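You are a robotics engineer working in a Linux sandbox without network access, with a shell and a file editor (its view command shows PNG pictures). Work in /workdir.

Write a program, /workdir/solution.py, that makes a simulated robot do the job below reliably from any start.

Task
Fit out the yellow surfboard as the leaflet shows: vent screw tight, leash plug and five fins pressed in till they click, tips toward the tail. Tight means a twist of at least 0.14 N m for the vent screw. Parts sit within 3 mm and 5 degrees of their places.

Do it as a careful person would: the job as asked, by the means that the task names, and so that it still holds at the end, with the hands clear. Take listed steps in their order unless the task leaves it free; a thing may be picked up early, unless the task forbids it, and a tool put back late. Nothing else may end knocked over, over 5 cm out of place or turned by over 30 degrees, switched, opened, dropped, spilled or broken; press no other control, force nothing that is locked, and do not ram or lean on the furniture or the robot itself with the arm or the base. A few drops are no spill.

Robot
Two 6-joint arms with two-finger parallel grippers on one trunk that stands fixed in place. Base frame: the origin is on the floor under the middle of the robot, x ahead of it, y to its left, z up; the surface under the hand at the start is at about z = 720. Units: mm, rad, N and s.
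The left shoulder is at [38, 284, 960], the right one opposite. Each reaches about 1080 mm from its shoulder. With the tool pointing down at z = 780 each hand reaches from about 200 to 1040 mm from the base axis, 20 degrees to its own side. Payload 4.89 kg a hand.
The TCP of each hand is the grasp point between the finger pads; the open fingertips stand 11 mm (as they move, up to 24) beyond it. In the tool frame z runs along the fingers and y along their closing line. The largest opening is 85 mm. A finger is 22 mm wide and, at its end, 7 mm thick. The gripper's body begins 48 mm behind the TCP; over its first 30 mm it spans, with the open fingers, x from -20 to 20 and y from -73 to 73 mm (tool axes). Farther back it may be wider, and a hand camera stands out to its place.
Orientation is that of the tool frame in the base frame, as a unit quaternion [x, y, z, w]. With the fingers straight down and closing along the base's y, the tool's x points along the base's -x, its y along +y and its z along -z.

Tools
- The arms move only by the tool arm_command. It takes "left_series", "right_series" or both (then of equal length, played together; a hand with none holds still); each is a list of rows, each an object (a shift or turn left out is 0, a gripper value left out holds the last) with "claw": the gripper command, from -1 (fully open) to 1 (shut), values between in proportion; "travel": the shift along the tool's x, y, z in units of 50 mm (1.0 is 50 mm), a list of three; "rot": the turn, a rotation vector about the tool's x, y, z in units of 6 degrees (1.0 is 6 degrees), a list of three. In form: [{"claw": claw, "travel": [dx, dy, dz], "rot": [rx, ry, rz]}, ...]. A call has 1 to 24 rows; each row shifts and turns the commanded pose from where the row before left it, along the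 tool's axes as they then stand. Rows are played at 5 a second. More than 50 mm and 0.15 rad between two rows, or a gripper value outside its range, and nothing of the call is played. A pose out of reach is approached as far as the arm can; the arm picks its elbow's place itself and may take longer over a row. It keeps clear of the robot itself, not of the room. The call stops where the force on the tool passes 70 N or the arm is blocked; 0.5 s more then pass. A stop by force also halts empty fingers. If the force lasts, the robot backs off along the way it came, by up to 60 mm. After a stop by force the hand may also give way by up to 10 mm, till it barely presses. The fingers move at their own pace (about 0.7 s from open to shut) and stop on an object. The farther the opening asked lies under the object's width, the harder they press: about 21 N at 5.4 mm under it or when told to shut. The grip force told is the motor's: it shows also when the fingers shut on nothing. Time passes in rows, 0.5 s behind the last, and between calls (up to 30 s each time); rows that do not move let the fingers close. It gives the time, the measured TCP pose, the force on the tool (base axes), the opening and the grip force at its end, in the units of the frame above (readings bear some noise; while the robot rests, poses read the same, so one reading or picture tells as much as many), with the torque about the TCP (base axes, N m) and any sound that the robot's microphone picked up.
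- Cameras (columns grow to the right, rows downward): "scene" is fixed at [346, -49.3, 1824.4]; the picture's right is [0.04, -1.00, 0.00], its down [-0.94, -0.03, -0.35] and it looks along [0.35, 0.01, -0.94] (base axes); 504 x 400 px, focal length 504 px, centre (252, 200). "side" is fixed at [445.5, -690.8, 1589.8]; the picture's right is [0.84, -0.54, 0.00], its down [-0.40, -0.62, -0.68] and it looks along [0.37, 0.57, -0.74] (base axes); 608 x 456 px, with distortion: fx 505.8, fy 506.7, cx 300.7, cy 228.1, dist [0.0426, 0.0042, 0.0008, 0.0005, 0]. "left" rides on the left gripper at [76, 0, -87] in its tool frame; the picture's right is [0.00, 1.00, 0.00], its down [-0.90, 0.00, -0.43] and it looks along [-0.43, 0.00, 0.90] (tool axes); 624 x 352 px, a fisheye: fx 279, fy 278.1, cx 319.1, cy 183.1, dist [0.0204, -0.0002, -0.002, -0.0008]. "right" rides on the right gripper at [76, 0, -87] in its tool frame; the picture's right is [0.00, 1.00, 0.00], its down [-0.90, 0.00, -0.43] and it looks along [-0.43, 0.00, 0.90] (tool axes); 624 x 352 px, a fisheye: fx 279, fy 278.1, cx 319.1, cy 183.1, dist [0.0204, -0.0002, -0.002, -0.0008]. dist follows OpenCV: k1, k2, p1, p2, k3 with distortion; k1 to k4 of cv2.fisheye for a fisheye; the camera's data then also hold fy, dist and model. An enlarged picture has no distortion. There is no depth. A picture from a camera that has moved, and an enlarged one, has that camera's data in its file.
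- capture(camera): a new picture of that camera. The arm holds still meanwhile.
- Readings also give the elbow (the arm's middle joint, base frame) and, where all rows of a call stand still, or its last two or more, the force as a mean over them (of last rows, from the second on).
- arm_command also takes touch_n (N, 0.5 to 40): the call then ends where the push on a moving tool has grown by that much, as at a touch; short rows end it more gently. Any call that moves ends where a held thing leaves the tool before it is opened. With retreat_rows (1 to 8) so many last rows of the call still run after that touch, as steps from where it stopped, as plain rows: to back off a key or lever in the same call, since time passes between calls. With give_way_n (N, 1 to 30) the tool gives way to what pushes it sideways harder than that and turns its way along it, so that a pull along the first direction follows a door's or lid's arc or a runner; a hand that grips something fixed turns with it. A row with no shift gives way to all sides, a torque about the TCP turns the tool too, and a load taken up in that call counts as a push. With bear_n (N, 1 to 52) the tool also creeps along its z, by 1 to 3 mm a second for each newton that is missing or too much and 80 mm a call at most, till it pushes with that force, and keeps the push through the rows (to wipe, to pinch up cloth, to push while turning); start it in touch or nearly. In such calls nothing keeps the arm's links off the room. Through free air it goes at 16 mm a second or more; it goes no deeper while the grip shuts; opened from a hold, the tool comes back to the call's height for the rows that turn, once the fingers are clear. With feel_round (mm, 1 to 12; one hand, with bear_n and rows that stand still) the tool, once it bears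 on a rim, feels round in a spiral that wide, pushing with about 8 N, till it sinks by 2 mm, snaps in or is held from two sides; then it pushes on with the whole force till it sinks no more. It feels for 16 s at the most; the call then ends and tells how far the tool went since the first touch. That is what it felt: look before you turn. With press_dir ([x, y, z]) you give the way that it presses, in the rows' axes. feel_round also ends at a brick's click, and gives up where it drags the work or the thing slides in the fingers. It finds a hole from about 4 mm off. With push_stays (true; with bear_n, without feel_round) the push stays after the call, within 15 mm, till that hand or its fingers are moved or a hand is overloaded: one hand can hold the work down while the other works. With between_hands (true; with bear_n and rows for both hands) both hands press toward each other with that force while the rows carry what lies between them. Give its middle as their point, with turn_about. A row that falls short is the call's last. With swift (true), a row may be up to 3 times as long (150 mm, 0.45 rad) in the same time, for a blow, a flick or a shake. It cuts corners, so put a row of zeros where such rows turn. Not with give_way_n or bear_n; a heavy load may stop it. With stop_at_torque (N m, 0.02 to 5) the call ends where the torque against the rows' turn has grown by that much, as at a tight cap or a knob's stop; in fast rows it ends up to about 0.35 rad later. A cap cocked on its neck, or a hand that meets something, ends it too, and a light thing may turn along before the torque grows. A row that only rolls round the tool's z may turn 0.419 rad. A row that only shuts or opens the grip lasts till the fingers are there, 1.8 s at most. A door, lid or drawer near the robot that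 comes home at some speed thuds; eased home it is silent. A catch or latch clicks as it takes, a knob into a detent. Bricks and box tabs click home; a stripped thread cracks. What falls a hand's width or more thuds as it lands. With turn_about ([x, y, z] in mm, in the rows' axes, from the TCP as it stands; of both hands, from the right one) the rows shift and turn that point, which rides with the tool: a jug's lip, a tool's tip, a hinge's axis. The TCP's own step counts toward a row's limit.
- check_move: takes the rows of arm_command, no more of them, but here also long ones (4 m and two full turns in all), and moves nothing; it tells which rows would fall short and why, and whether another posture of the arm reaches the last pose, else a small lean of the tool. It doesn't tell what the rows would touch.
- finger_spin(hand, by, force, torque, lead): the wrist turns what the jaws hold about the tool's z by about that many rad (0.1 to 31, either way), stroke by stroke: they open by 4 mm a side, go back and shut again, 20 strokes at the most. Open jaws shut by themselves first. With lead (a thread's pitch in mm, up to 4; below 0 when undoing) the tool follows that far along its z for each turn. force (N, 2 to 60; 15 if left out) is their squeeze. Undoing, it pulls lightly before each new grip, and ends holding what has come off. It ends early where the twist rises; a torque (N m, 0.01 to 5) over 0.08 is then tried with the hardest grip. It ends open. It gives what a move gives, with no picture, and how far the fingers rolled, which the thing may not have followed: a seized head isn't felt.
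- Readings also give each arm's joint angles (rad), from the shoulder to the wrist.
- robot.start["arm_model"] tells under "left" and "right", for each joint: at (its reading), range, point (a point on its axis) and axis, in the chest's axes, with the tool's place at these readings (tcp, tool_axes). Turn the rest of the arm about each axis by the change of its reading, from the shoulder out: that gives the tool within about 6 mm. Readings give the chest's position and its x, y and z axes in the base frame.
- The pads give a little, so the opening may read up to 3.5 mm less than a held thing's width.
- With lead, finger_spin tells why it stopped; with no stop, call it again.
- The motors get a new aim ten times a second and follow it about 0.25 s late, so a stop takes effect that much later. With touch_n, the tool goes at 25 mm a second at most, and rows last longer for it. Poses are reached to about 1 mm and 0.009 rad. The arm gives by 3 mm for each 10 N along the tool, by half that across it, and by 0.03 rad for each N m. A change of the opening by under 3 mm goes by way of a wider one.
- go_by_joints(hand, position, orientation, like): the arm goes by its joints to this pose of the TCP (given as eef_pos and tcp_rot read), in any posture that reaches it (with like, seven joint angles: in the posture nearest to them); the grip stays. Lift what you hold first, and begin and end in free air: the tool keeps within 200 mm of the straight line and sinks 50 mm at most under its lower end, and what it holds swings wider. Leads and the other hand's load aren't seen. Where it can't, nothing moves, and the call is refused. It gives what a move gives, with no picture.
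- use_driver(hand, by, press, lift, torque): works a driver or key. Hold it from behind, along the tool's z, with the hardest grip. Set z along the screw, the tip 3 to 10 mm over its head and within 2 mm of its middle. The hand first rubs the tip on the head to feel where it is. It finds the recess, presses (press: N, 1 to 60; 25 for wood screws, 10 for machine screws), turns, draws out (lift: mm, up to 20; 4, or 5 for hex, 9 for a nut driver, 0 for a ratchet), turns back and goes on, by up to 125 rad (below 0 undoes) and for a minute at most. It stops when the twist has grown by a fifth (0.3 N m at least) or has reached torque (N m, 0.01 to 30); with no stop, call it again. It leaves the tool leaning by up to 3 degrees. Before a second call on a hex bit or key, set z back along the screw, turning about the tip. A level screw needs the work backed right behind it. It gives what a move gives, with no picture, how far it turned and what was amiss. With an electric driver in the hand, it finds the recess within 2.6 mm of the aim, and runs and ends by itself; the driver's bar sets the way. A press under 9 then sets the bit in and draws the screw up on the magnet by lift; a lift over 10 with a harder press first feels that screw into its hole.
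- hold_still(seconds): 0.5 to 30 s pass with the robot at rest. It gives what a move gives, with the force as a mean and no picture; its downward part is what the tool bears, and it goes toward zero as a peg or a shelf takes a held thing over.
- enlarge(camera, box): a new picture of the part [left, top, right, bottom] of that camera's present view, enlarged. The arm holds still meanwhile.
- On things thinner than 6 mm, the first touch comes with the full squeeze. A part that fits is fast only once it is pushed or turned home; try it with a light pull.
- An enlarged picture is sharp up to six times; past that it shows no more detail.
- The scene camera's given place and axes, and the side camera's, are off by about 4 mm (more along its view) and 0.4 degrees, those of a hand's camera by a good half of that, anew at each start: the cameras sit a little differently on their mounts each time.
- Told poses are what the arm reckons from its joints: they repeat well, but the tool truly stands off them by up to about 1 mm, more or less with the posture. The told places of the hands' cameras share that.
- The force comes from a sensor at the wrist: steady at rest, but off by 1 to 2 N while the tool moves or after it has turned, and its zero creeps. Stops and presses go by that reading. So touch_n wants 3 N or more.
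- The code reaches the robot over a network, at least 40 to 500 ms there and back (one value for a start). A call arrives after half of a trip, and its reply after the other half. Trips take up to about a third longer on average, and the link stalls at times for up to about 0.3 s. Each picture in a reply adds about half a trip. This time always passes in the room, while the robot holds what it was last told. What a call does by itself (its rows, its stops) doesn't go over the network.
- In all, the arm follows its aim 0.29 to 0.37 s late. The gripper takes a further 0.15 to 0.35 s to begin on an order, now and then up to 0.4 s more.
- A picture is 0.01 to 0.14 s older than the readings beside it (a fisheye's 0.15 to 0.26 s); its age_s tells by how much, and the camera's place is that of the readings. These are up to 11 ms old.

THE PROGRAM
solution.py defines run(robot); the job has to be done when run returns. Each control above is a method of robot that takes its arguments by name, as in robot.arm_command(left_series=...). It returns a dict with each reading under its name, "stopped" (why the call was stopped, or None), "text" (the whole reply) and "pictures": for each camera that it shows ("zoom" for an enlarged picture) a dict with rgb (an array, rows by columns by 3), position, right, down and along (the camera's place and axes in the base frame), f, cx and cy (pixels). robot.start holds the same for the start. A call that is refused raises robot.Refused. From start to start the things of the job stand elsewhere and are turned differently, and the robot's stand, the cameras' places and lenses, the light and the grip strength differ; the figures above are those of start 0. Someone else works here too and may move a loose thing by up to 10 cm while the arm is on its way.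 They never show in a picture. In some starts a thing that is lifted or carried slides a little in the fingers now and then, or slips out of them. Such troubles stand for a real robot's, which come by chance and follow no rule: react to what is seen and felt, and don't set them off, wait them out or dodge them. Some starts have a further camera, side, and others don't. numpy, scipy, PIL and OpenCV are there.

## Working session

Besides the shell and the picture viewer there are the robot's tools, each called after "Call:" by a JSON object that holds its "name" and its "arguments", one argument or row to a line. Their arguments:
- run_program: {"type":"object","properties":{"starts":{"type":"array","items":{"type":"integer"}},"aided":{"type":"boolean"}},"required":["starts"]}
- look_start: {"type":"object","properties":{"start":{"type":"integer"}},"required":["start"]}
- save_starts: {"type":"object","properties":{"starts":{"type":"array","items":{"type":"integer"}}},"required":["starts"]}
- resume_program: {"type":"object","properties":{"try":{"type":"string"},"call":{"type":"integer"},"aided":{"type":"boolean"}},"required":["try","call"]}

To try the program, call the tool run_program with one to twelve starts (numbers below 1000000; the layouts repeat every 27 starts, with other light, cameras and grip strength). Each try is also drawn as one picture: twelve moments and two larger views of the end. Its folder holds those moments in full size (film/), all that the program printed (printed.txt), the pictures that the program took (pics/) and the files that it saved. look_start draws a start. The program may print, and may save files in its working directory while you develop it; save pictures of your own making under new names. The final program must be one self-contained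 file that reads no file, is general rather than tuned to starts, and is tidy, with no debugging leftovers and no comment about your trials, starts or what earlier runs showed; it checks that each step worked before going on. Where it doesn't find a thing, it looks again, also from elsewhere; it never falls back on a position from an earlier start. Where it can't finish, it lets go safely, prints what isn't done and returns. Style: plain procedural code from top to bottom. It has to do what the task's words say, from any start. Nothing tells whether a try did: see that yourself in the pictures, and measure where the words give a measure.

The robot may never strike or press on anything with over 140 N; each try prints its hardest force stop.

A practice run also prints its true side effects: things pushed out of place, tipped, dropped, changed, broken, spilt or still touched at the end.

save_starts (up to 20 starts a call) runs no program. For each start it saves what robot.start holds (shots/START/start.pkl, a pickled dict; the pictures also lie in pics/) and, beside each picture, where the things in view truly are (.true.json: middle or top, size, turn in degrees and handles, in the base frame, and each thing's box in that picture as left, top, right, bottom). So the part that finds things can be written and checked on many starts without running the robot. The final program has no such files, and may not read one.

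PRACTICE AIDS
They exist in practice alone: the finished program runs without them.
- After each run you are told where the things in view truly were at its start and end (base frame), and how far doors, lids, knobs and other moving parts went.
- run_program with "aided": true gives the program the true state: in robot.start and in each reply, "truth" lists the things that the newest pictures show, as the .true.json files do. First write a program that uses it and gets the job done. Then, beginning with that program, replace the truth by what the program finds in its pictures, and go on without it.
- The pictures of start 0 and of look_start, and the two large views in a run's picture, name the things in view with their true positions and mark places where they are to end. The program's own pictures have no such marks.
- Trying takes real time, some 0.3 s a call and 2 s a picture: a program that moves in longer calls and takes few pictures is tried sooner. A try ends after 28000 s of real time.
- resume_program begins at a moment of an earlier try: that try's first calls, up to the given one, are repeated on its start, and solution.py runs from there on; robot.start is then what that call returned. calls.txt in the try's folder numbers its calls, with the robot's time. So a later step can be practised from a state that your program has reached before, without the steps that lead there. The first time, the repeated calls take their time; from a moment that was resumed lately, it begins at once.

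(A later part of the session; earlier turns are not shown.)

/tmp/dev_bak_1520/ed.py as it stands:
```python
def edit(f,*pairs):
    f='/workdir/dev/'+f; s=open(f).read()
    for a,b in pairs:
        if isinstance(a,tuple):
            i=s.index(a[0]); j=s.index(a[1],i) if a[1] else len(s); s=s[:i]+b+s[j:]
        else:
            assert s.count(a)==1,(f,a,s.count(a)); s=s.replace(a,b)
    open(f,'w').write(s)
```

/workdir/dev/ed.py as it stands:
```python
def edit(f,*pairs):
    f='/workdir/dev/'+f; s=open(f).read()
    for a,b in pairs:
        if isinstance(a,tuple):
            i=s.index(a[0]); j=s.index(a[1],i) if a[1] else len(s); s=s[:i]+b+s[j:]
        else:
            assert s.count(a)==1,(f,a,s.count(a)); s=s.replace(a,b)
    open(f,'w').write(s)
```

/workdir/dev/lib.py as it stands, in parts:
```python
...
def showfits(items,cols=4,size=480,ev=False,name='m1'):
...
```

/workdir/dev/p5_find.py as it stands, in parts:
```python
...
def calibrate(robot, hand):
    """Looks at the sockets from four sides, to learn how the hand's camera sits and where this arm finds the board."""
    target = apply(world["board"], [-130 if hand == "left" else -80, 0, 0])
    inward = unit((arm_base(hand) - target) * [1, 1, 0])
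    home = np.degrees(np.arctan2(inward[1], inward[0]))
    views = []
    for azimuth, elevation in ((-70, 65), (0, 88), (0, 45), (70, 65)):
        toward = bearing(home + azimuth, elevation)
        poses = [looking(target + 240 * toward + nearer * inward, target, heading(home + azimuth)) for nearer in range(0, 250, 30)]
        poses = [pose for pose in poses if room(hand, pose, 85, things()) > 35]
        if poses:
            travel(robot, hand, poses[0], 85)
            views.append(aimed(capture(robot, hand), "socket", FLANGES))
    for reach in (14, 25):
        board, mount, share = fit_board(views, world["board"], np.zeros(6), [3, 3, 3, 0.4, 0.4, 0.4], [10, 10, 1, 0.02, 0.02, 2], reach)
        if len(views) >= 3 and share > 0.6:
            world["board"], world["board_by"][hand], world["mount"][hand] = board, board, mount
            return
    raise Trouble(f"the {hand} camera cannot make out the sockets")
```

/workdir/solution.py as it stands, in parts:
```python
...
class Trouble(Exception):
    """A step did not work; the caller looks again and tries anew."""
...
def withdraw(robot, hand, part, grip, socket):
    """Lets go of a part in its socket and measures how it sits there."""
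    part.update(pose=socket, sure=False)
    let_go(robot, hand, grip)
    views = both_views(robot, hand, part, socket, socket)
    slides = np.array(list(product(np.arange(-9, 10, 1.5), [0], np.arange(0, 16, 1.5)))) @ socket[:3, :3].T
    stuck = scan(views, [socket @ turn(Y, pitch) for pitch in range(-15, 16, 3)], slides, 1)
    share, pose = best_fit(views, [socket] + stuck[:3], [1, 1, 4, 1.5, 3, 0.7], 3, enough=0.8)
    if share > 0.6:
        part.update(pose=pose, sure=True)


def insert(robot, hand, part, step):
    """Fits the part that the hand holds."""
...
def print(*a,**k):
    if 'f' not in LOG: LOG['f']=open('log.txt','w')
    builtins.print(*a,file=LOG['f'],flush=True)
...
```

View /workdir/runs/028_start155/film.png

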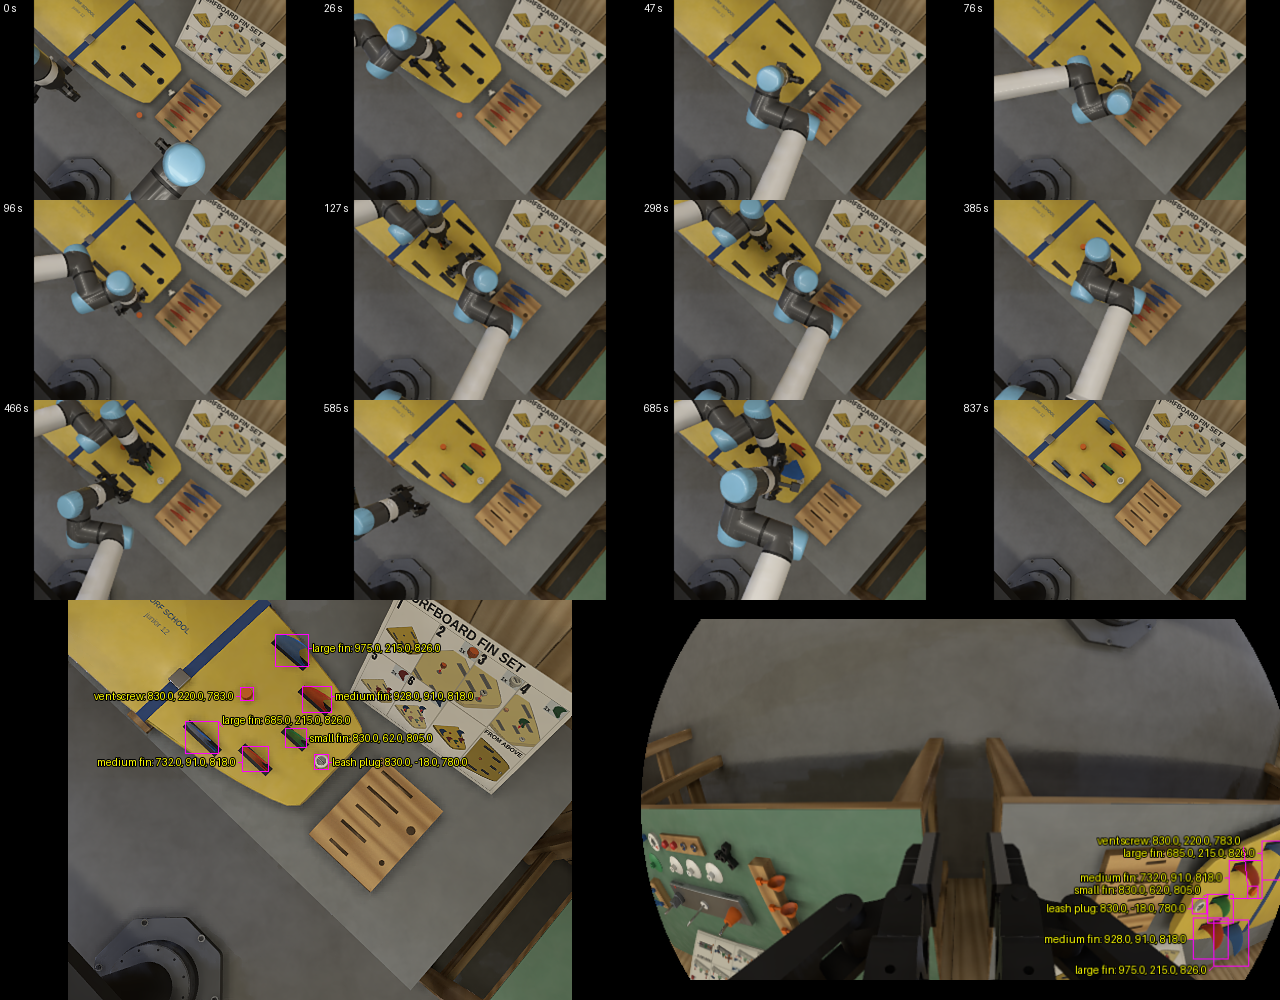

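```bash
cd /workdir/runs; grep -B8 -A12 "no clear way" 028_start147/log.txt | cut -c1-220; echo ------; grep -n "step 5" 028_start149/log.txt | head -3; awk '/-- step 5/{f=1} /FITTED 5/{f=0} f' 028_start149/log.txt | cut -c1-220 | sed -n 5,40p
```

```text
[581s #186] grip large fin right faces w6 cost 0.6 tilt 0 at [2.8, 0.0, 32.3] 0.0s
[590s #189]   confirm v033_confirm share 0.81 [0.3, 0.7, -0.3] 
[594s #191]    move right 5   F[0.0, -0.0, 0.0] gap 19.6 0.1N clicks 5 
[598s #193]    move right 9   F[-0.0, 0.0, -1.0] gap 6.4 24.5N clicks 5 
[598s #193]   holds right  F[-0.0, 0.0, -1.0] gap 6.4 24.5N clicks 5
[598s #193] -- step 6 large fin real 908s
[598s #193] insert right large fin
[606s #195]   route left [507.2, 95.2, 878.7] yaw147 tilt125.2 None 20.2s
Setback: no clear way for the left hand.
[606s #195] -- step 6 large fin real 944s
[606s #195] insert right large fin
[629s #196]   route left [495.7, 170.8, 892.9] yaw180 tilt140.4 28 2.9s
[639s #198]   watch from [-251.0, -3.0, 119.0] 3.2s
[639s #200]   reg [('l', [0.7, -1.0], 0.97), ('r', [0.3, -0.3], 0.98)]
[639s #200]   fit v034_sight share 0.79 [637.9, 171.0, 814.5] yaw-88 tilt1.2 vs guess [2.2, -0.5, -1.1] [-0.3, -1.4, 2.5] 0.1s 
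[642s #203]   reg [('l', [0.8, -0.9], 0.96), ('r', [0.2, -0.2], 0.98)]
[642s #203]   fit v035_sight share 0.77 [635.3, 170.8, 804.9] yaw-90 tilt0.6 vs guess [-0.1, 0.1, -0.4] [-0.2, -0.1, 0.1] 0.1s 
[645s #204]   lined up right off [0.3, 0.6, 16.7] F[-0.0, 0.0, -0.0] gap 6.4 24.7N clicks 5
[647s #205]    move right 4 STOP off [0.5, 1.0, 12.5] F[-0.0, -0.0, 0.0] gap 6.4 24.5N clicks 5 
[654s #206]    move right FEEL STOP off [1.4, 1.1, -1.6] F[-1.0, -1.0, 1.0] gap 6.4 24.7N clicks 6 ['the right tool went since the first touch: [0.7, -0.1, -14.0]', 'heard: snap', 'stopped in row 5 (right hand): it sank 
[659s #211]   reg [('l', [0.7, -0.9], 0.87), ('r', [0.4, -0.0], 0.98)]
------
126:[552s #176] -- step 5 large fin real 917s
132:[573s #183] -- step 5 large fin real 945s
147:[627s #202] -- step 5 large fin real 1032s
[573s #183]    move left 9   F[1.0, 0.0, -2.0] gap 6.0 18.2N clicks 4 
[573s #183]   holds left  F[1.0, 0.0, -2.0] gap 6.0 18.2N clicks 4
[573s #183] -- step 5 large fin real 945s
[573s #183] insert left large fin
[587s #186]   watch from [-240.0, -84.0, 119.0] 0.7s
[587s #188]   reg [('l', [0.0, -0.1], 0.98), ('r', [0.3, 0.1], 0.97)]
[587s #188]   fit v033_sight share 0.77 [925.0, 268.8, 816.8] yaw-89 tilt1.0 vs guess [0.5, -1.4, -0.7] [-0.3, -0.7, 1.2] 0.1s 
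[590s #191]   reg [('l', [0.1, 0.1], 0.98), ('r', [0.2, 0.1], 0.96)]
[590s #191]   fit v034_sight share 0.80 [924.0, 271.0, 807.1] yaw-90 tilt0.5 vs guess [-0.3, -0.1, -0.0] [-0.3, -0.1, -0.1] 0.1s 
[592s #192]   lined up left off [0.2, 0.1, 17.2] F[0.0, -0.0, -1.0] gap 6.0 18.2N clicks 4
[595s #193]    move left 4 STOP off [0.6, 1.1, 5.2] F[0.0, -0.0, 1.0] gap 6.0 18.8N clicks 4 
[612s #194]    move left FEEL  off [1.2, 1.8, 3.4] F[-1.0, -0.0, 7.0] gap 6.0 18.4N clicks 4 ['the left tool went since the first touch: [0.8, 0.4, -1.9]']
[615s #195]    move left 18 STOP off [1.5, 2.0, 0.7] F[-2.0, 0.0, 3.0] gap 6.0 18.9N clicks 4 
[618s #196]    move left 28 STOP off [1.6, 2.1, -0.1] F[-2.0, 0.0, 4.0] gap 6.0 19.0N clicks 4 
[623s #197]    move left 38  off [1.3, 2.9, -11.5] F[-6.0, -1.0, 23.0] gap 6.8 19.5N clicks 4 
[627s #202]   reg [('l', [0.1, -0.0], 0.99), ('r', [0.3, 0.1], 0.87)]
[627s #202]   fit v035_withdraw share 0.88 [924.8, 265.3, 789.1] yaw-89 tilt10.7 vs guess [-0.1, -4.8, 5.9] [-10.7, 0.4, 0.8] 0.2s 
[627s #202] -- step 5 large fin real 1032s
[627s #202] grip large fin left faces w6 cost 0.6 tilt 11 at [2.8, 0.0, 32.3] 0.4s
[640s #206]   confirm v036_confirm share 0.68 [0.1, 0.9, -0.7] 
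[644s #208]    move left 5   F[-1.0, 0.0, -0.0] gap 20.0 0.0N clicks 4 
[648s #210]    move left 9   F[0.0, 0.0, -1.0] gap 6.4 19.2N clicks 4 
[648s #210]   holds left  F[0.0, 0.0, -1.0] gap 6.4 19.2N clicks 4
[648s #210] -- step 5 large fin real 1056s
[648s #210] insert left large fin
[658s #213]   watch from [-242.0, -84.0, 119.0] 0.6s
[658s #215]   reg [('l', [0.1, -0.2], 0.98), ('r', [0.2, -0.1], 0.97)]
[658s #215]   fit v037_sight share 0.84 [925.0, 270.0, 817.4] yaw-90 tilt1.1 vs guess [0.6, -0.4, 0.1] [0.1, -1.3, 0.3] 0.1s 
[661s #218]   reg [('l', [0.2, -0.2], 0.98), ('r', [0.2, -0.1], 0.96)]
[661s #218]   fit v038_sight share 0.82 [925.3, 271.0, 807.2] yaw-90 tilt0.7 vs guess [0.6, -0.1, 0.2] [-0.1, -0.4, 0.5] 0.1s 
[663s #219]   lined up left off [0.2, 0.5, 16.6] F[0.0, -0.0, 0.0] gap 6.4 19.3N clicks 4
[665s #220]    move left 4 STOP off [0.7, 0.8, 12.7] F[-0.0, 0.0, 1.0] gap 6.4 18.8N clicks 4 
[670s #221]    move left FEEL STOP off [1.4, 1.0, -1.0] F[1.0, 0.0, 1.0] gap 6.4 19.8N clicks 5 ['the left tool went since the first touch: [-0.1, -0.6, -13.9]', 'heard: snap', 'stopped in row 5 (left hand): it sank and 
[674s #226]   reg [('l', [0.1, -0.1], 0.99), ('r', [0.2, -0.0], 0.9)]
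[674s #226]   fit v039_withdraw share 0.88 [924.7, 270.4, 782.3] yaw-90 tilt0.6 vs guess [-0.2, 0.3, -0.8] [-0.6, 0.1, 0.5] 0.2s 
[674s #226] -- step 5 large fin real 1103s
```

```bash
cd /workdir/runs; awk '/-- step 5/{f=1} /FITTED 5/{f=0} f' 028_start155/log.txt | cut -c1-200
```

```text
[575s #185] -- step 5 large fin real 893s
[575s #185] grip large fin left faces w6 cost 1.1 tilt 45 at [2.9, 0.0, 45.6] 3.3s
[594s #190]   confirm v032_confirm share 0.73 [0.3, 0.1, -0.1] 
[598s #192]    move left 5   F[0.0, 0.0, 0.0] gap 20.0 0.1N clicks 4 
[601s #194]    move left 9   F[0.0, -0.0, -1.0] gap 5.6 22.8N clicks 4 
[601s #194]   holds left  F[0.0, -0.0, -1.0] gap 5.6 22.8N clicks 4
[601s #194] -- step 5 large fin real 923s
[601s #194] insert left large fin
[607s #195]    move left  STOP  F[-1.0, -0.0, 1.0] gap 0.0 20.1N clicks 4 ['heard: thud', 'stopped in row 24 (left hand): the held thing left the tool; the commanded pose is now the measured one']
Setback: the large fin left the fingers.
[608s #196] -- step 5 large fin real 933s
[612s #198]   candidates scene large fin [[955.0, 405.0, 800.0]] 
[621s #202]   fit v033_measure share 0.48 [940.0, 414.9, 804.9] yaw-101 tilt152.4 vs guess [-3.1, -2.3, -1.0] [-13.6, 4.9, -11.6] 0.6s 
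[621s #202]   fit v034_measure share 0.00 None vs guess   0.1s 
[629s #206]   fit v035_measure share 0.69 [976.8, 359.1, 786.5] yaw37 tilt90.8 vs guess [3.1, -38.7, -12.3] [78.4, -18.8, 28.7] 0.7s 
[629s #206]   fit v036_measure share 0.68 [976.8, 359.2, 786.8] yaw37 tilt90.4 vs guess [0.0, 0.1, 1.3] [-0.5, 0.1, 0.1] 0.1s 
[629s #206]   fit v037_measure share 0.79 [976.5, 358.9, 787.3] yaw37 tilt91.3 vs guess [-9.9, -12.4, 29.8] [-41.2, 22.7, -2.5] 1.9s 
[629s #206]   fit v038_measure share 0.78 [976.7, 358.7, 786.8] yaw37 tilt90.9 vs guess [0.2, -0.2, 1.3] [-1.0, -0.2, 0.3] 0.2s 
[629s #206]   relay [('l', 'edges', [15.0, 63.0]), ('r', 'faces', [3.0, -7.0]), ('l', 'faces', [3.0, 32.0])] 2.7s
[629s #206] grip large fin left edges w53 cost 3.6 tilt 1 at [15.1, -8.2, 62.9] 3.0s
[647s #209]   confirm v039_confirm share 0.94 [0.1, -0.7, 0.4] 
[651s #211]    move left 5 STOP  F[-0.0, 0.0, 1.0] gap 70.0 0.7N clicks 4 
[657s #215]    move left 9   F[-0.0, -0.0, -0.0] gap 39.6 24.3N clicks 4 
[657s #215]   holds left  F[-0.0, -0.0, -0.0] gap 39.6 24.3N clicks 4
[657s #215] -- step 5 large fin real 1008s
[657s #215] hand_over left large fin
[657s #215]   relay [('l', 'edges', [15.0, 63.0]), ('r', 'faces', [3.0, -7.0]), ('l', 'faces', [3.0, 32.0])] 1.6s
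[669s #217]   watch from [-72.0, -120.0, 240.0] 0.6s
[669s #219]   fit v040_sight share 0.13 [824.7, 23.6, 905.0] yaw64 tilt94.0 vs guess [-2.4, 4.5, 5.1] [1.3, -5.1, 0.2] 0.1s 
[669s #219]   fit v041_sight share 0.45 [834.9, 1.5, 888.5] yaw64 tilt74.9 vs guess [7.7, -17.6, -11.3] [12.8, 10.2, -5.8] 0.6s 
Setback: the large fin cannot be made out in the fingers.
[669s #219] -- step 5 large fin real 1032s
[669s #219] hand_over left large fin
[669s #219]   relay [('l', 'edges', [15.0, 63.0]), ('r', 'faces', [3.0, -7.0]), ('l', 'faces', [3.0, 32.0])] 1.7s
[677s #221]   watch from [-72.0, -121.0, 239.0] 0.7s
[677s #223]   fit v042_sight share 0.14 [824.8, 24.2, 905.1] yaw64 tilt94.8 vs guess [-2.4, 5.3, 5.2] [1.1, -5.8, 0.4] 0.1s 
[677s #223]   fit v043_sight share 0.44 [829.9, -3.3, 901.9] yaw59 tilt81.4 vs guess [2.7, -22.2, 2.0] [4.8, 7.1, -9.0] 0.7s 
Setback: the large fin cannot be made out in the fingers.
[677s #223] -- step 5 large fin real 1050s
[677s #223] hand_over left large fin
[677s #223]   relay [('l', 'edges', [15.0, 63.0]), ('r', 'faces', [3.0, -7.0]), ('l', 'faces', [3.0, 32.0])] 2.7s
[688s #225]   watch from [23.0, -139.0, 238.0] 0.6s
[688s #227]   fit v044_sight share 0.15 [828.7, 16.8, 902.2] yaw65 tilt90.7 vs guess [1.1, -2.3, 2.7] [2.0, -2.1, -0.3] 0.1s 
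[688s #227]   fit v045_sight share 0.56 [835.0, 1.8, 888.3] yaw65 tilt72.6 vs guess [7.4, -17.3, -11.2] [13.8, 12.1, -5.2] 0.9s 
[688s #227]   relay [('l', 'edges', [26.0, 79.0]), ('r', 'faces', [3.0, -7.0]), ('l', 'faces', [3.0, 32.0])] 2.3s
[702s #231]   confirm v046_confirm share 0.82 [0.3, -0.6, -1.3] 
[706s #233]    move right 5   F[-0.0, -0.0, -0.0] gap 19.6 0.0N clicks 4 
[707s #234]   holds right  F[-1.0, -0.0, 0.0] gap 6.8 24.6N clicks 4
[710s #236] -- step 5 large fin real 1103s
[710s #236] hand_over right large fin
[710s #236]   relay [('r', 'faces', [3.0, -7.0]), ('l', 'faces', [3.0, 32.0])] 2.8s
[726s #239]   watch from [-262.0, 1.0, 98.0] 0.8s
[726s #241]   fit v047_sight share 0.94 [798.7, 5.2, 888.7] yaw86 tilt67.0 vs guess [-0.9, 2.2, 0.2] [0.4, -1.0, -1.3] 0.1s 
[726s #241]   relay [('r', 'faces', [2.0, -9.0]), ('l', 'faces', [3.0, 32.0])] 1.3s
[737s #245]   confirm v048_confirm share 0.54 [0.4, 0.3, -0.3] 
[741s #247]    move left 5   F[0.0, -0.0, -0.0] gap 20.4 0.1N clicks 4 
[742s #248]   holds left  F[1.0, -0.0, -0.0] gap 6.0 23.1N clicks 4
[745s #250] -- step 5 large fin real 1160s
[745s #250] insert left large fin
[758s #253]   watch from [-237.0, -83.0, 117.0] 0.7s
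[758s #255]   reg [('l', [0.1, -0.3], 0.98), ('r', [0.5, -0.3], 0.97)]
[758s #255]   fit v049_sight share 0.61 [975.5, 217.7, 813.9] yaw-89 tilt0.4 vs guess [-0.4, -0.6, -1.5] [-0.2, 0.2, 1.1] 0.1s 
[758s #255]   fit v050_sight share 0.84 [976.6, 217.6, 813.8] yaw-91 tilt0.4 vs guess [0.7, -0.8, -1.6] [-0.3, -0.0, -0.6] 0.7s 
[763s #258]   reg [('l', [0.2, -0.3], 0.98), ('r', [0.5, -0.3], 0.96)]
[763s #258]   fit v051_sight share 0.75 [976.4, 219.2, 805.3] yaw-90 tilt0.5 vs guess [0.3, 0.2, -0.0] [0.1, -0.1, 0.3] 0.1s 
[766s #260]   lined up left off [-0.5, 0.5, 17.3] F[-4.0, -4.0, 3.0] gap 6.0 23.3N clicks 4
[769s #261]    move left 4 STOP off [-0.1, 0.8, 0.3] F[-1.0, 2.0, -2.0] gap 6.0 23.6N clicks 5 ['heard: snap']
[774s #266]   reg [('l', [-0.1, -0.7], 0.99), ('r', [0.5, -0.4], 0.9)]
[774s #266]   fit v052_withdraw share 0.86 [975.9, 218.6, 780.8] yaw-91 tilt0.4 vs guess [0.1, 0.4, -0.3] [-0.3, 0.1, -1.1] 0.1s 
[774s #266] -- step 5 large fin real 1210s
```

```bash
cd /workdir/dev; cat lib.py | head -60; ls ../runs/028_start155/*.pkl | sed -n 38,47p
```

```text
import os,sys,glob,pickle
D='/workdir/dev/'
sys.path.insert(0,D)
for _f in sorted(glob.glob(D+'p[0-9]_*.py'))+[D+'dbg.py']:
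    exec(compile(open(_f).read(),_f,'exec'))
from mont import mont
np.set_printoptions(suppress=True,precision=2,linewidth=200)
def ld(run,n): return pickle.load(open(glob.glob(f'/workdir/runs/{run:03d}_*/{n}.pkl')[0],'rb'))
def tp(d,h): return make_pose(d['reading'][h+'_eef_pos'],Rotation.from_quat(d['reading'][h+'_tcp_rot']).as_matrix())
def save(ims,cols,labels=None,name='m1',scale=1):
    M=mont([np.ascontiguousarray(i[...,::-1]) for i in ims],cols,labels)
    if scale!=1: M=cv2.resize(M,None,fx=scale,fy=scale,interpolation=cv2.INTER_AREA)
    cv2.imwrite(D+name+'.png',M)
def bright(I,g=.6): return (255*(I/255.)**g).astype(np.uint8)
def rect(view,T,xs,ys):
    A,B=np.meshgrid(xs,ys); u=project(view,apply(T,np.stack([A,B,0*A],-1))).astype(np.float32)
    return cv2.remap(view['rgb'],u[...,0],u[...,1],cv2.INTER_LINEAR)
def grid(I,xs,ys,step=10):
    I=I.copy(); O=I.copy()
    for v in range(int(np.ceil(xs.min()/step))*step,int(xs.max())+1,step):
        i=int(np.argmin(abs(xs-v))); O[:,i]=(0,255,255) if v%(5*step) else (255,0,255)
    for v in range(int(np.ceil(ys.min()/step))*step,int(ys.max())+1,step):
        i=int(np.argmin(abs(ys-v))); O[i]=(0,255,255) if v%(5*step) else (255,0,255)
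    return (I*.6+O*.4).astype(np.uint8)
def overlay(view,kind,pose,pieces=None,g=.7,I=None,col=(0,255,255)):
    I=bright(view['rgb'],g).copy() if I is None else I
    p,n,_=edges_of(view,pose)
    for u in project(view,apply(pose,p)): cv2.circle(I,(int(u[0]*8),int(u[1]*8)),10,col,-1,cv2.LINE_AA,3)
    return I
def pic(run,name,cam='x'):
    import vis
    world.setdefault('mount',{}); return as_view(vis.load(glob.glob(f'/workdir/runs/{run:03d}_*/pics/{name}.png')[0]),cam)
def pr(T): return f"{T[:3,3].round(1)} x{T[:3,0].round(2)} z{T[:3,2].round(3)}"
class Fake:
    def __init__(s,n): s.start=pickle.load(open(f'/workdir/shots/{n}/start.pkl','rb'))
yaw=lambda T:round(np.degrees(np.arctan2(T[1,0],T[0,0])))
def lv(run,start,n):
    f=glob.glob(f'/workdir/runs/{run:03d}_start{start}/v{n:03d}_*.pkl')[0]; d=pickle.load(open(f,'rb')); d['name']=os.path.basename(f)[:-4]
    for v in d['views']:
        for k in ('rgb','hidden'):
            if k in v: v[k]=cv2.imdecode(v[k],cv2.IMREAD_UNCHANGED)
        if 'kind' in v: v['contrast']=contrast(v,v['kind']); v.setdefault('covers',())
    return d
def overlay(view,pose,g=.7,size=480,ev=False):
    I=bright(view['rgb'],g).copy()
    if ev:
        E=evidence(view,view['kind'])
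        I=np.repeat(np.uint8(np.clip(E,0,1)*255)[...,None],3,2)
    I[view['hidden']>0]=I[view['hidden']>0]*.7+np.array([0,0,60])
    if pose is not None:
        tol=max(0.6,1.2*pixel_size(view,pose[:3,3])); m=match_edges(view,pose,1.5*tol)
        ok=np.zeros(len(m[0]),bool)
        if len(ok): ok[np.flatnonzero(m[3])[np.abs(misfit(view,pose,m))<tol]]=True
        for u,o in zip(project(view,apply(pose,m[0])),ok): cv2.circle(I,(int(u[0]*8),int(u[1]*8)),14,(0,255,255) if o else (255,0,255),-1,cv2.LINE_AA,3)
    k=size/max(I.shape[:2]); I=cv2.resize(I,None,fx=k,fy=k,interpolation=cv2.INTER_AREA)
    O=np.zeros((size,size,3),np.uint8); O[:I.shape[0],:I.shape[1]]=I[:size,:size]; return O
def showfits(items,cols=4,size=480,ev=False,name='m1'):
    ims=[];L=[]
    for it in items:
        d=lv(*it)
../runs/028_start155/v038_measure.pkl
../runs/028_start155/v039_confirm.pkl
../runs/028_start155/v040_sight.pkl
../runs/028_start155/v041_sight.pkl
../runs/028_start155/v042_sight.pkl
../runs/028_start155/v043_sight.pkl
../runs/028_start155/v044_sight.pkl
../runs/028_start155/v045_sight.pkl
../runs/028_start155/v046_confirm.pkl
../runs/028_start155/v047_sight.pkl
```

```bash
cd /workdir/dev; python3 -c "
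from lib import *
showfits([(28,155,41),(28,155,45),(28,155,49),(28,155,50)],cols=4,size=400)"
```

```text
(no output)
```

View /workdir/dev/m1.png

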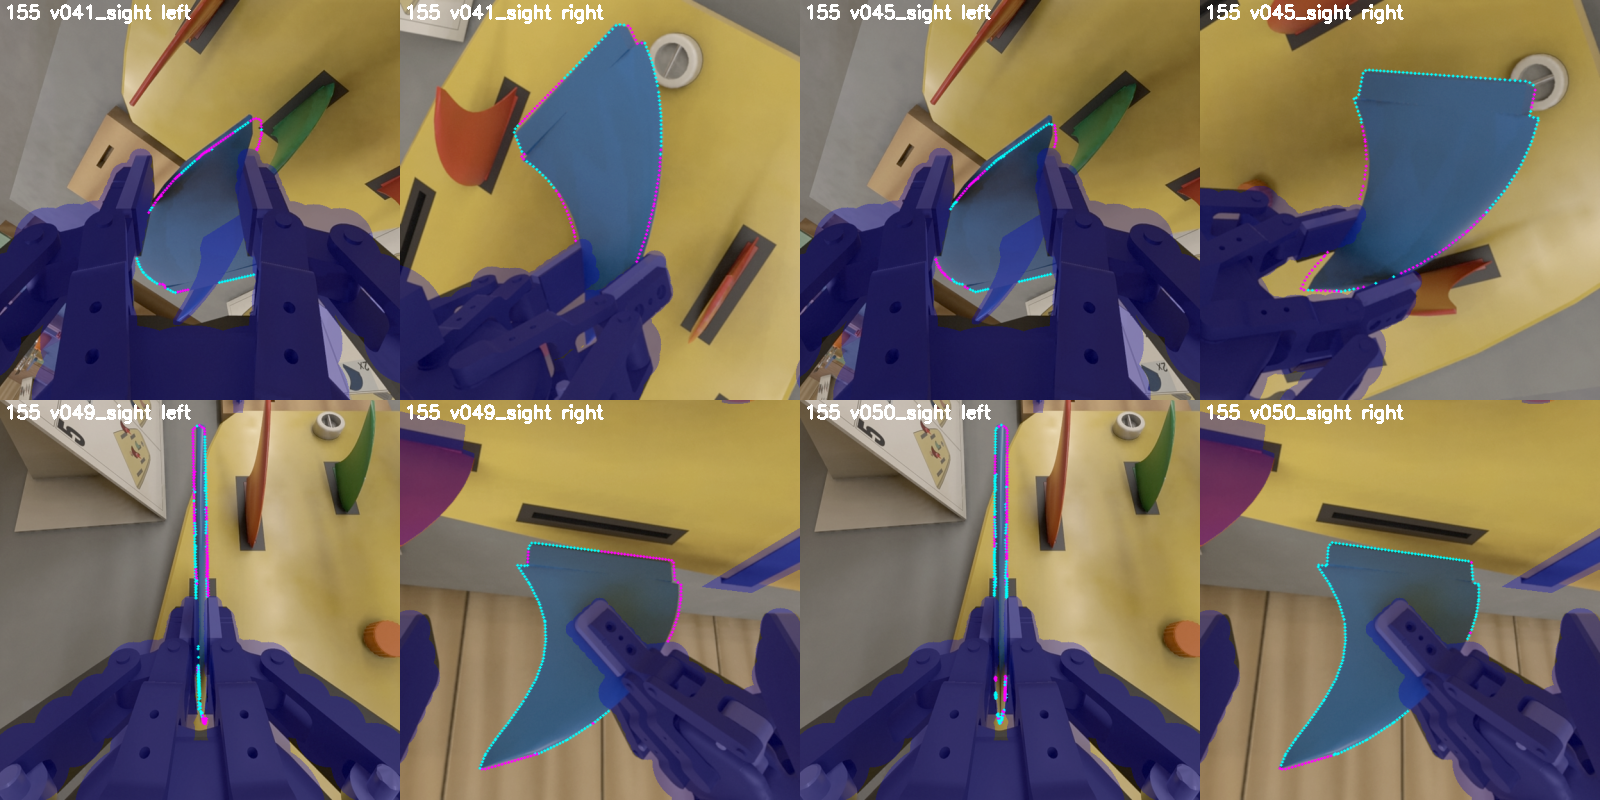

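```bash
cd /workdir/dev; cat > /tmp/e2.py <<'EOF'
import sys; sys.path.insert(0,'/workdir/dev')
from ed import edit
edit('p5_find.py',
('''    for reach in (14, 25):
''','''    if len(views) < 3:
        raise Trouble(f"the {hand} camera has no clear view of the sockets")
    for reach in (14, 25):
'''),
('''        if len(views) >= 3 and share > 0.6:
''','''        if share > 0.6:
'''))
EOF
python3 /tmp/e2.py; ./mk; cat > lint.py <<'EOF'
import ast,collections,builtins,symtable
src=open('/workdir/solution.py').read(); T=ast.parse(src)
loads=collections.Counter(n.id for n in ast.walk(T) if isinstance(n,ast.Name) and isinstance(n.ctx,ast.Load))
top=[]
for n in T.body:
    if isinstance(n,(ast.FunctionDef,ast.ClassDef)): top.append(n.name)
    elif isinstance(n,(ast.Import,ast.ImportFrom)): top+= [(a.asname or a.name) for a in n.names]
    elif isinstance(n,ast.Assign): top+=[m.id for t in n.targets for m in ast.walk(t) if isinstance(m,ast.Name) and isinstance(m.ctx,ast.Store)]
print('unused top',[t for t in top if not loads[t]]); print('twice',[t for t,c in collections.Counter(top).items() if c>1])
for f in ast.walk(T):
    if isinstance(f,ast.FunctionDef):
        L={n.id for n in ast.walk(f) if isinstance(n,ast.Name) and isinstance(n.ctx,ast.Load)}
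        S={n.id for n in ast.walk(f) if isinstance(n,ast.Name) and isinstance(n.ctx,ast.Store)}|{a.arg for a in f.args.args}
        if S-L-{'_'}: print('unused in',f.name,S-L-{'_'})
        sh=S&set(top)
        if sh: print('shadows',f.name,sh)
def walk(t):
    for s in t.get_symbols():
        if s.is_global() and s.is_referenced() and s.get_name() not in top and not hasattr(builtins,s.get_name()): print('undefined',t.get_name(),s.get_name())
    for c in t.get_children(): walk(c)
walk(symtable.symtable(src,'s','exec'))
Ls=src.split('\n'); print('lines',len(Ls),'over 120:',sum(len(l)>120 for l in Ls),'over 130:',sum(len(l)>130 for l in Ls),'max',max(map(len,Ls)))
EOF
python3 lint.py; grep -nE "open\(|pickle|truth|imwrite|TODO|debug|start [0-9]|trial|earlier run" ../solution.py | head; grep -n "#" ../solution.py | grep -v -- "-----" | cut -c1-170; grep -n '"text"\]\|give_way_n' ../solution.py | cut -c1-150
```

```text
2070 solution.py
unused top []
twice []
shadows note {'line'}
shadows outline {'run'}
shadows settle {'attempt'}
undefined top x
undefined top y
undefined top kind
undefined top spoke
undefined top hand
lines 2071 over 120: 54 over 130: 16 max 140
22:# What the program knows at the moment: readings, commanded poses, where things are.
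107:# Base turn, shoulder, elbow, wrist pitch, wrist yaw, roll; with a margin to the stops and singularities.
295:# Board frame: origin in the leash socket on the deck, x toward the tail, z up.
296:# Part frames: origin on the face that seats on the deck, z up; x toward a fin's tip or along the plug's bar.
300:FINS = {"small fin": (52.0, 60.0), "medium fin": (72.0, 85.0), "large fin": (90.0, 102.0)}  # tab length, height
301:ROUNDS = {"vent screw": (13.7, 14.0, 4.7, 11.0), "leash plug": (16.0, 12.0, 9.0, 13.0)}  # head r, h; shank r, length
302:RIMS = {"vent screw": ((13.4, 13.4), (3.9, -11)), "leash plug": ((11, 12), (7.4, -13))}  # r, z of the rims on both ends
309:# Height, leading edge and trailing edge of a blade, as shares of its height and of its root's length.
799:LEVERS = np.array([800, 700, 550, 300, 250, 90])  # about how far the hand moves for one rad of each joint
956:            ("right", 800, 0, -10)]  # hand, x, y, tilt
1107:LEANING = {"vent screw": 48, "leash plug": 60}  # tilt at which a round part rests on its head's rim and its shank
1373:# A grip is the tool's pose in the part's frame, with the part's width there and the opening to come in with.
1377:FIRM = ("faces", "axial")  # the grips with which a part can be fitted
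1703:    # The fingertips advance as they shut. Round a fin's edges they first feel for what it lies on, so as to skim that.
1901:    # A fin is aimed a little toward the nose: a tab that lands on the slot's rear rim pivots and jams.
164:    heard = " ".join(line for line in reply["text"].splitlines() if line.startswith("heard"))
205:        if reply["stopped"] or "bear_n" in options or "give_way_n" in options:
1945:        text = note(robot.finger_spin(hand=hand, by=20, lead=1.5, torque=0.2))["text"]
```

```bash
cd /workdir/dev; grep -n "follow" p*.py mock.py log.py drop.py | cut -c1-170; awk 'length>120 {print FILENAME":"FNR": "$0}' p[0-9]_*.py
```

```text
p1_io.py:31:def follow(robot, paths, widths=None, **options):
p1_io.py:55:    follow(robot, {hand: [commanded[hand]]}, {hand: width})
p4_move.py:204:    stopped = follow(robot, {hand: path}, None if width is None else {hand: width}, **options)
p7_plan.py:213:    """The hand and grip for which the grip, the picking and what has to follow cost least, or None."""
mock.py:14:def follow(robot,paths,widths=None,**o):
log.py:58:def a_follow(r,s,dt,robot,paths,widths=None,**o):
log.py:61:wrap('follow',after=a_follow)
drop.py:5:_follow0=follow
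drop.py:6:def follow(robot,paths,widths=None,**o):
drop.py:12:        if head: _follow0(robot,{h:head})
drop.py:20:        _follow0(robot,{h:line(commanded[h],shifted(commanded[h],40*Z),20)}) if room(h,shifted(commanded[h],40*Z),20,[])>0 else None
drop.py:21:        _follow0(robot,{h:[commanded[h]]},{h:0})
drop.py:23:    return _follow0(robot,paths,widths,**o)
p2_shapes.py:64:             sections.append(np.array([[front + along * (rear - front), side * wide * (3.5 - 1.5 * share), share * height]
p2_shapes.py:65:                                       for along, wide in ((0, 0.1), (0.08, 0.7), (0.35, 1), (1, 0.1)) for side in (1, -1)]))
p2_shapes.py:70:         return [np.vstack([ring(radius - 0.8, 0), ring(radius, 1), ring(radius, height - 1), ring(radius - 0.8, height)]),
p2_shapes.py:72:     return [np.vstack([ring(radius, 0), ring(radius, height - 2), ring(radius - 0.6, height - 0.6), ring(radius - 2, height)]),
p2_shapes.py:110:     bars = [bar([0, 0, -112], [0, 0, -150], 41), bar([0, -20, -84], [0, 20, -84], 24), bar([0, -12, -63], [0, 12, -63], 17),
p2_shapes.py:111:             bar([-40, 0, -95], [-40, 0, -110], 21), bar([40, 0, -120], [70, 0, -105], 10), bar([85, 0, -100], [85, 0, -100], 23)]
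p3_fit.py:5: TINTS = {"vent screw": [1.5, -1, -0.5], "leash plug": [0, 0, 0], "small fin": [-1.3, 1.3, 0], "medium fin": [1.3, -1.3, 0],
p3_fit.py:139:         shown = in_picture(view, pixels) & (sample(view["hidden"], pixels) == 0) & ~under(view["covers"], view["pose"][:3, 3], places)
p3_fit.py:178:     return ((project(view, apply(pose, points[good])) - found[good]) * normals[good]).sum(1) * pixel_size(view, pose[:3, 3])
p3_fit.py:249:                 total += telling(view, pose) * np.clip((strength(-across, outer) - np.linalg.norm(along, axis=-1)) / 0.35, 0, 1).sum(1)
p4_move.py:47:     return fixed + [(part["kind"], part["pose"]) for part in world["parts"] if part["pose"] is not None and part is not but]
p4_move.py:132:     """The stops on the shortest way whose legs are passable, or None. first and last: the cost to begin or end at each stop."""
p4_move.py:162:             usable = list(islice((out for out in choice if free([out], margin) and free(line(end, out, 15), needed)), 8))
p4_move.py:188:             swings = [joint_line(hand, postures[one], postures[another], step) + [poses[another]] for one, another in zip(way, way[1:])]
p5_find.py:77:         return np.vstack([sheet([-out], acrosses), sheet(ups, [-210 - out, 210 + out]), sheet([297 + out], acrosses[::2])])
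p5_find.py:83:         steps = np.clip(sample(pale, inner) - sample(pale, outer), -1, 1) * in_picture(view, inner) * in_picture(view, outer)
p5_find.py:118:         return [dict(view, pose=nudged(view["told"], offset)) for view in views], nudged(board, (step * scale)[6:]), offset
p5_find.py:142:         poses = [looking(target + 240 * toward + nearer * inward, target, heading(home + azimuth)) for nearer in range(0, 250, 30)]
p5_find.py:150:         board, mount, share = fit_board(views, world["board"], np.zeros(6), [3, 3, 3, 0.4, 0.4, 0.4], [10, 10, 1, 0.02, 0.02, 2], reach)
p6_locate.py:49:                 mask |= cv2.dilate(draw_pieces(view, SHAPES[other["kind"]], other["pose"], blank(view)), np.ones((7, 7)))
p6_locate.py:106:     image = evidence(view, kind) * (1 - draw_balls(view, robot_balls, covered(view, part, eye), 10) if kind in FINS else 1)
p6_locate.py:112:         around = np.sort([ndimage.shift(plan, way[:2] / GRAIN, order=0, mode="nearest") for way in ring(1.4 * extent(kind), 0, 12)], axis=0)
p6_locate.py:118:             if kind in FINS or clearance(np.append(place, 0)[None], among) > 2 and in_sight(eye, place, among, robot_balls):
p6_locate.py:148:             filled, unknown = sample(patch, spots).mean(1), (sample(view["hidden"], spots) | ~in_picture(view, spots)).mean(1)
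p6_locate.py:149:             shown = area * (np.abs(turns[:, :, 1] @ unit(centre - view["pose"][:3, 3])) + 0.08) / pixel_size(view, centre) ** 2
p6_locate.py:150:             total = total + np.minimum(filled * shown, pixels) / (np.maximum(1 - filled - 0.8 * unknown, 0) * shown + pixels)
p6_locate.py:158:     misses = sum(((project(view, places) - patch[1]) ** 2).sum(1) * pixel_size(view, place) ** 2 for view, patch in zip(views, patches))
p6_locate.py:166:         turns = (Rotation.from_rotvec(steps[..., :3].reshape(-1, 3), degrees=True).as_matrix() @ turns[best].repeat(25, 0))
p6_locate.py:199:     """Looks closely at a place, and once more if a fin shows there but poorly. If the part is there, notes its pose and gives True."""
p7_plan.py:27:                 yield make_grip(f"lean {lean} {side} {depth} {along}", Z * (height / 2 + along), -bearing(spin, 90 - lean),
p7_plan.py:30:             yield make_grip(f"ends {side}", Z * (height - length) / 2, heading(spin), side * Z, 7, height + length, 6, 3)
p7_plan.py:43:             grip["cost"] = (0.05 * abs(centre[0]) + centre[2] / height + 0.01 * abs(lean) + 1.2 - pad.mean() * area / 700
p7_plan.py:66:         cost = 2 * wedge + 3 * twist + abs(offsets[column] - (cells @ to_fin[:3, 2]).mean()) / 50 + max(abs(angles[row]) - 50, 0) / 50
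p7_plan.py:71:         if all(np.linalg.norm(option[0] - other[0]) > 0.1 * (150 - FINS[kind][1]) or abs(option[1] @ other[1]) < 0.95 for other in chosen):
p7_plan.py:96:     """What speaks against these (pose, opening, things): little room, or joints near their ends. Infinite if ruled out."""
p7_plan.py:109:     """What speaks against taking the part from this pose with this grip; grips that were tried before count as worse."""
p7_plan.py:162:     return all(between(giving, placed(backed(taken["pose"], by), hand_balls(round(taken["open"])))) > margin for by in (0, 25))
p7_plan.py:171:     ways = sorted(product((0, 25, -25, 50, -50), (0, 30, -30, 60, -60, 120, -120, 180), (0, 25, -25), (0, 90), (0, -120, 100), (900, 970)),
p7_plan.py:175:         pose = frame(place, bearing(azimuth - 90 * SIDE[giver], pitch), -Z) @ turn(Z, roll) @ inverse(pair) @ make_pose(-middle(kind))
p7_plan.py:179:             if (all(balls is not None for balls in bodies) and clearance(np.vstack(bodies + [placed(pose, FILLINGS[kind])]), others) > 22
p7_plan.py:181:                     and all(strain(hand, [(backed(tool, by), 30, others) for by in (0, 60)]) < 0.4 for hand, tool in tools)):
p7_plan.py:187:     """The cheapest series of hands and grips that begins with one of the starts (hand, grip, cost) and passes the part on
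p7_plan.py:201:     stops = starts + [(hand, grip, grip["cost"]) for hand in HANDS for grip in grips(part["kind"]) if grip["style"] in FIRM]
p7_plan.py:206:     likely = (sides[:, None] != sides) & ~begins & (cdist(wrists, wrists) > 85) & (cdist(pads, pads) > 22 * (part["kind"] in FINS))
p7_plan.py:227:     """A hand and grip that can fit the part directly, or by way of the deck or of the other hand, or else just lift it; or None."""
p7_plan.py:232:     starts = [(hand, grip, picking_cost(hand, part, grip, part["pose"])) for hand in HANDS for grip in grips(part["kind"])]
p7_plan.py:258:     """The hand, its pose and the shift with which to drag a part to where it can be grasped, or at least to more room."""
p7_plan.py:268:             if (clearance(placed(shifted(pose, way), FILLINGS[kind]), walls) < least or (centre + way)[0] < world["board"][0, 3] - 165
p7_plan.py:279:             checks = [(shifted(tool, share * way), 0, others) for share in shares] + [(backed(shifted(tool, way), 30), 0, others)]
p8_handle.py:34:     """Shuts the fingers, at first only so far that they cannot dig into the table. Gives whether they hold so wide a thing."""
p8_handle.py:166:     for kind, place in [(part["kind"], pose)] + [(other["kind"], other["pose"]) for other in world["parts"] if other["fitted"]]:
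p8_handle.py:168:     _, mount, share = fit_board([aimed(view, "socket", FLANGES, hidden)], world["board_by"][hand], world["mount"][view["camera"]],
p8_handle.py:187:     freedom, grain, sways = ([5, 5, 5, 8, 15, 8], 2, np.linspace(-7, 7, 5)) if pinched else ([5, 0.8, 5, 1, 8, 1], 1, [0])
p8_handle.py:192:         slides = np.array(list(product(np.arange(-21, 22, 1.5 * grain), sways, np.arange(-12, 31, 1.5 * grain)))) @ pads[:3, :3].T
```

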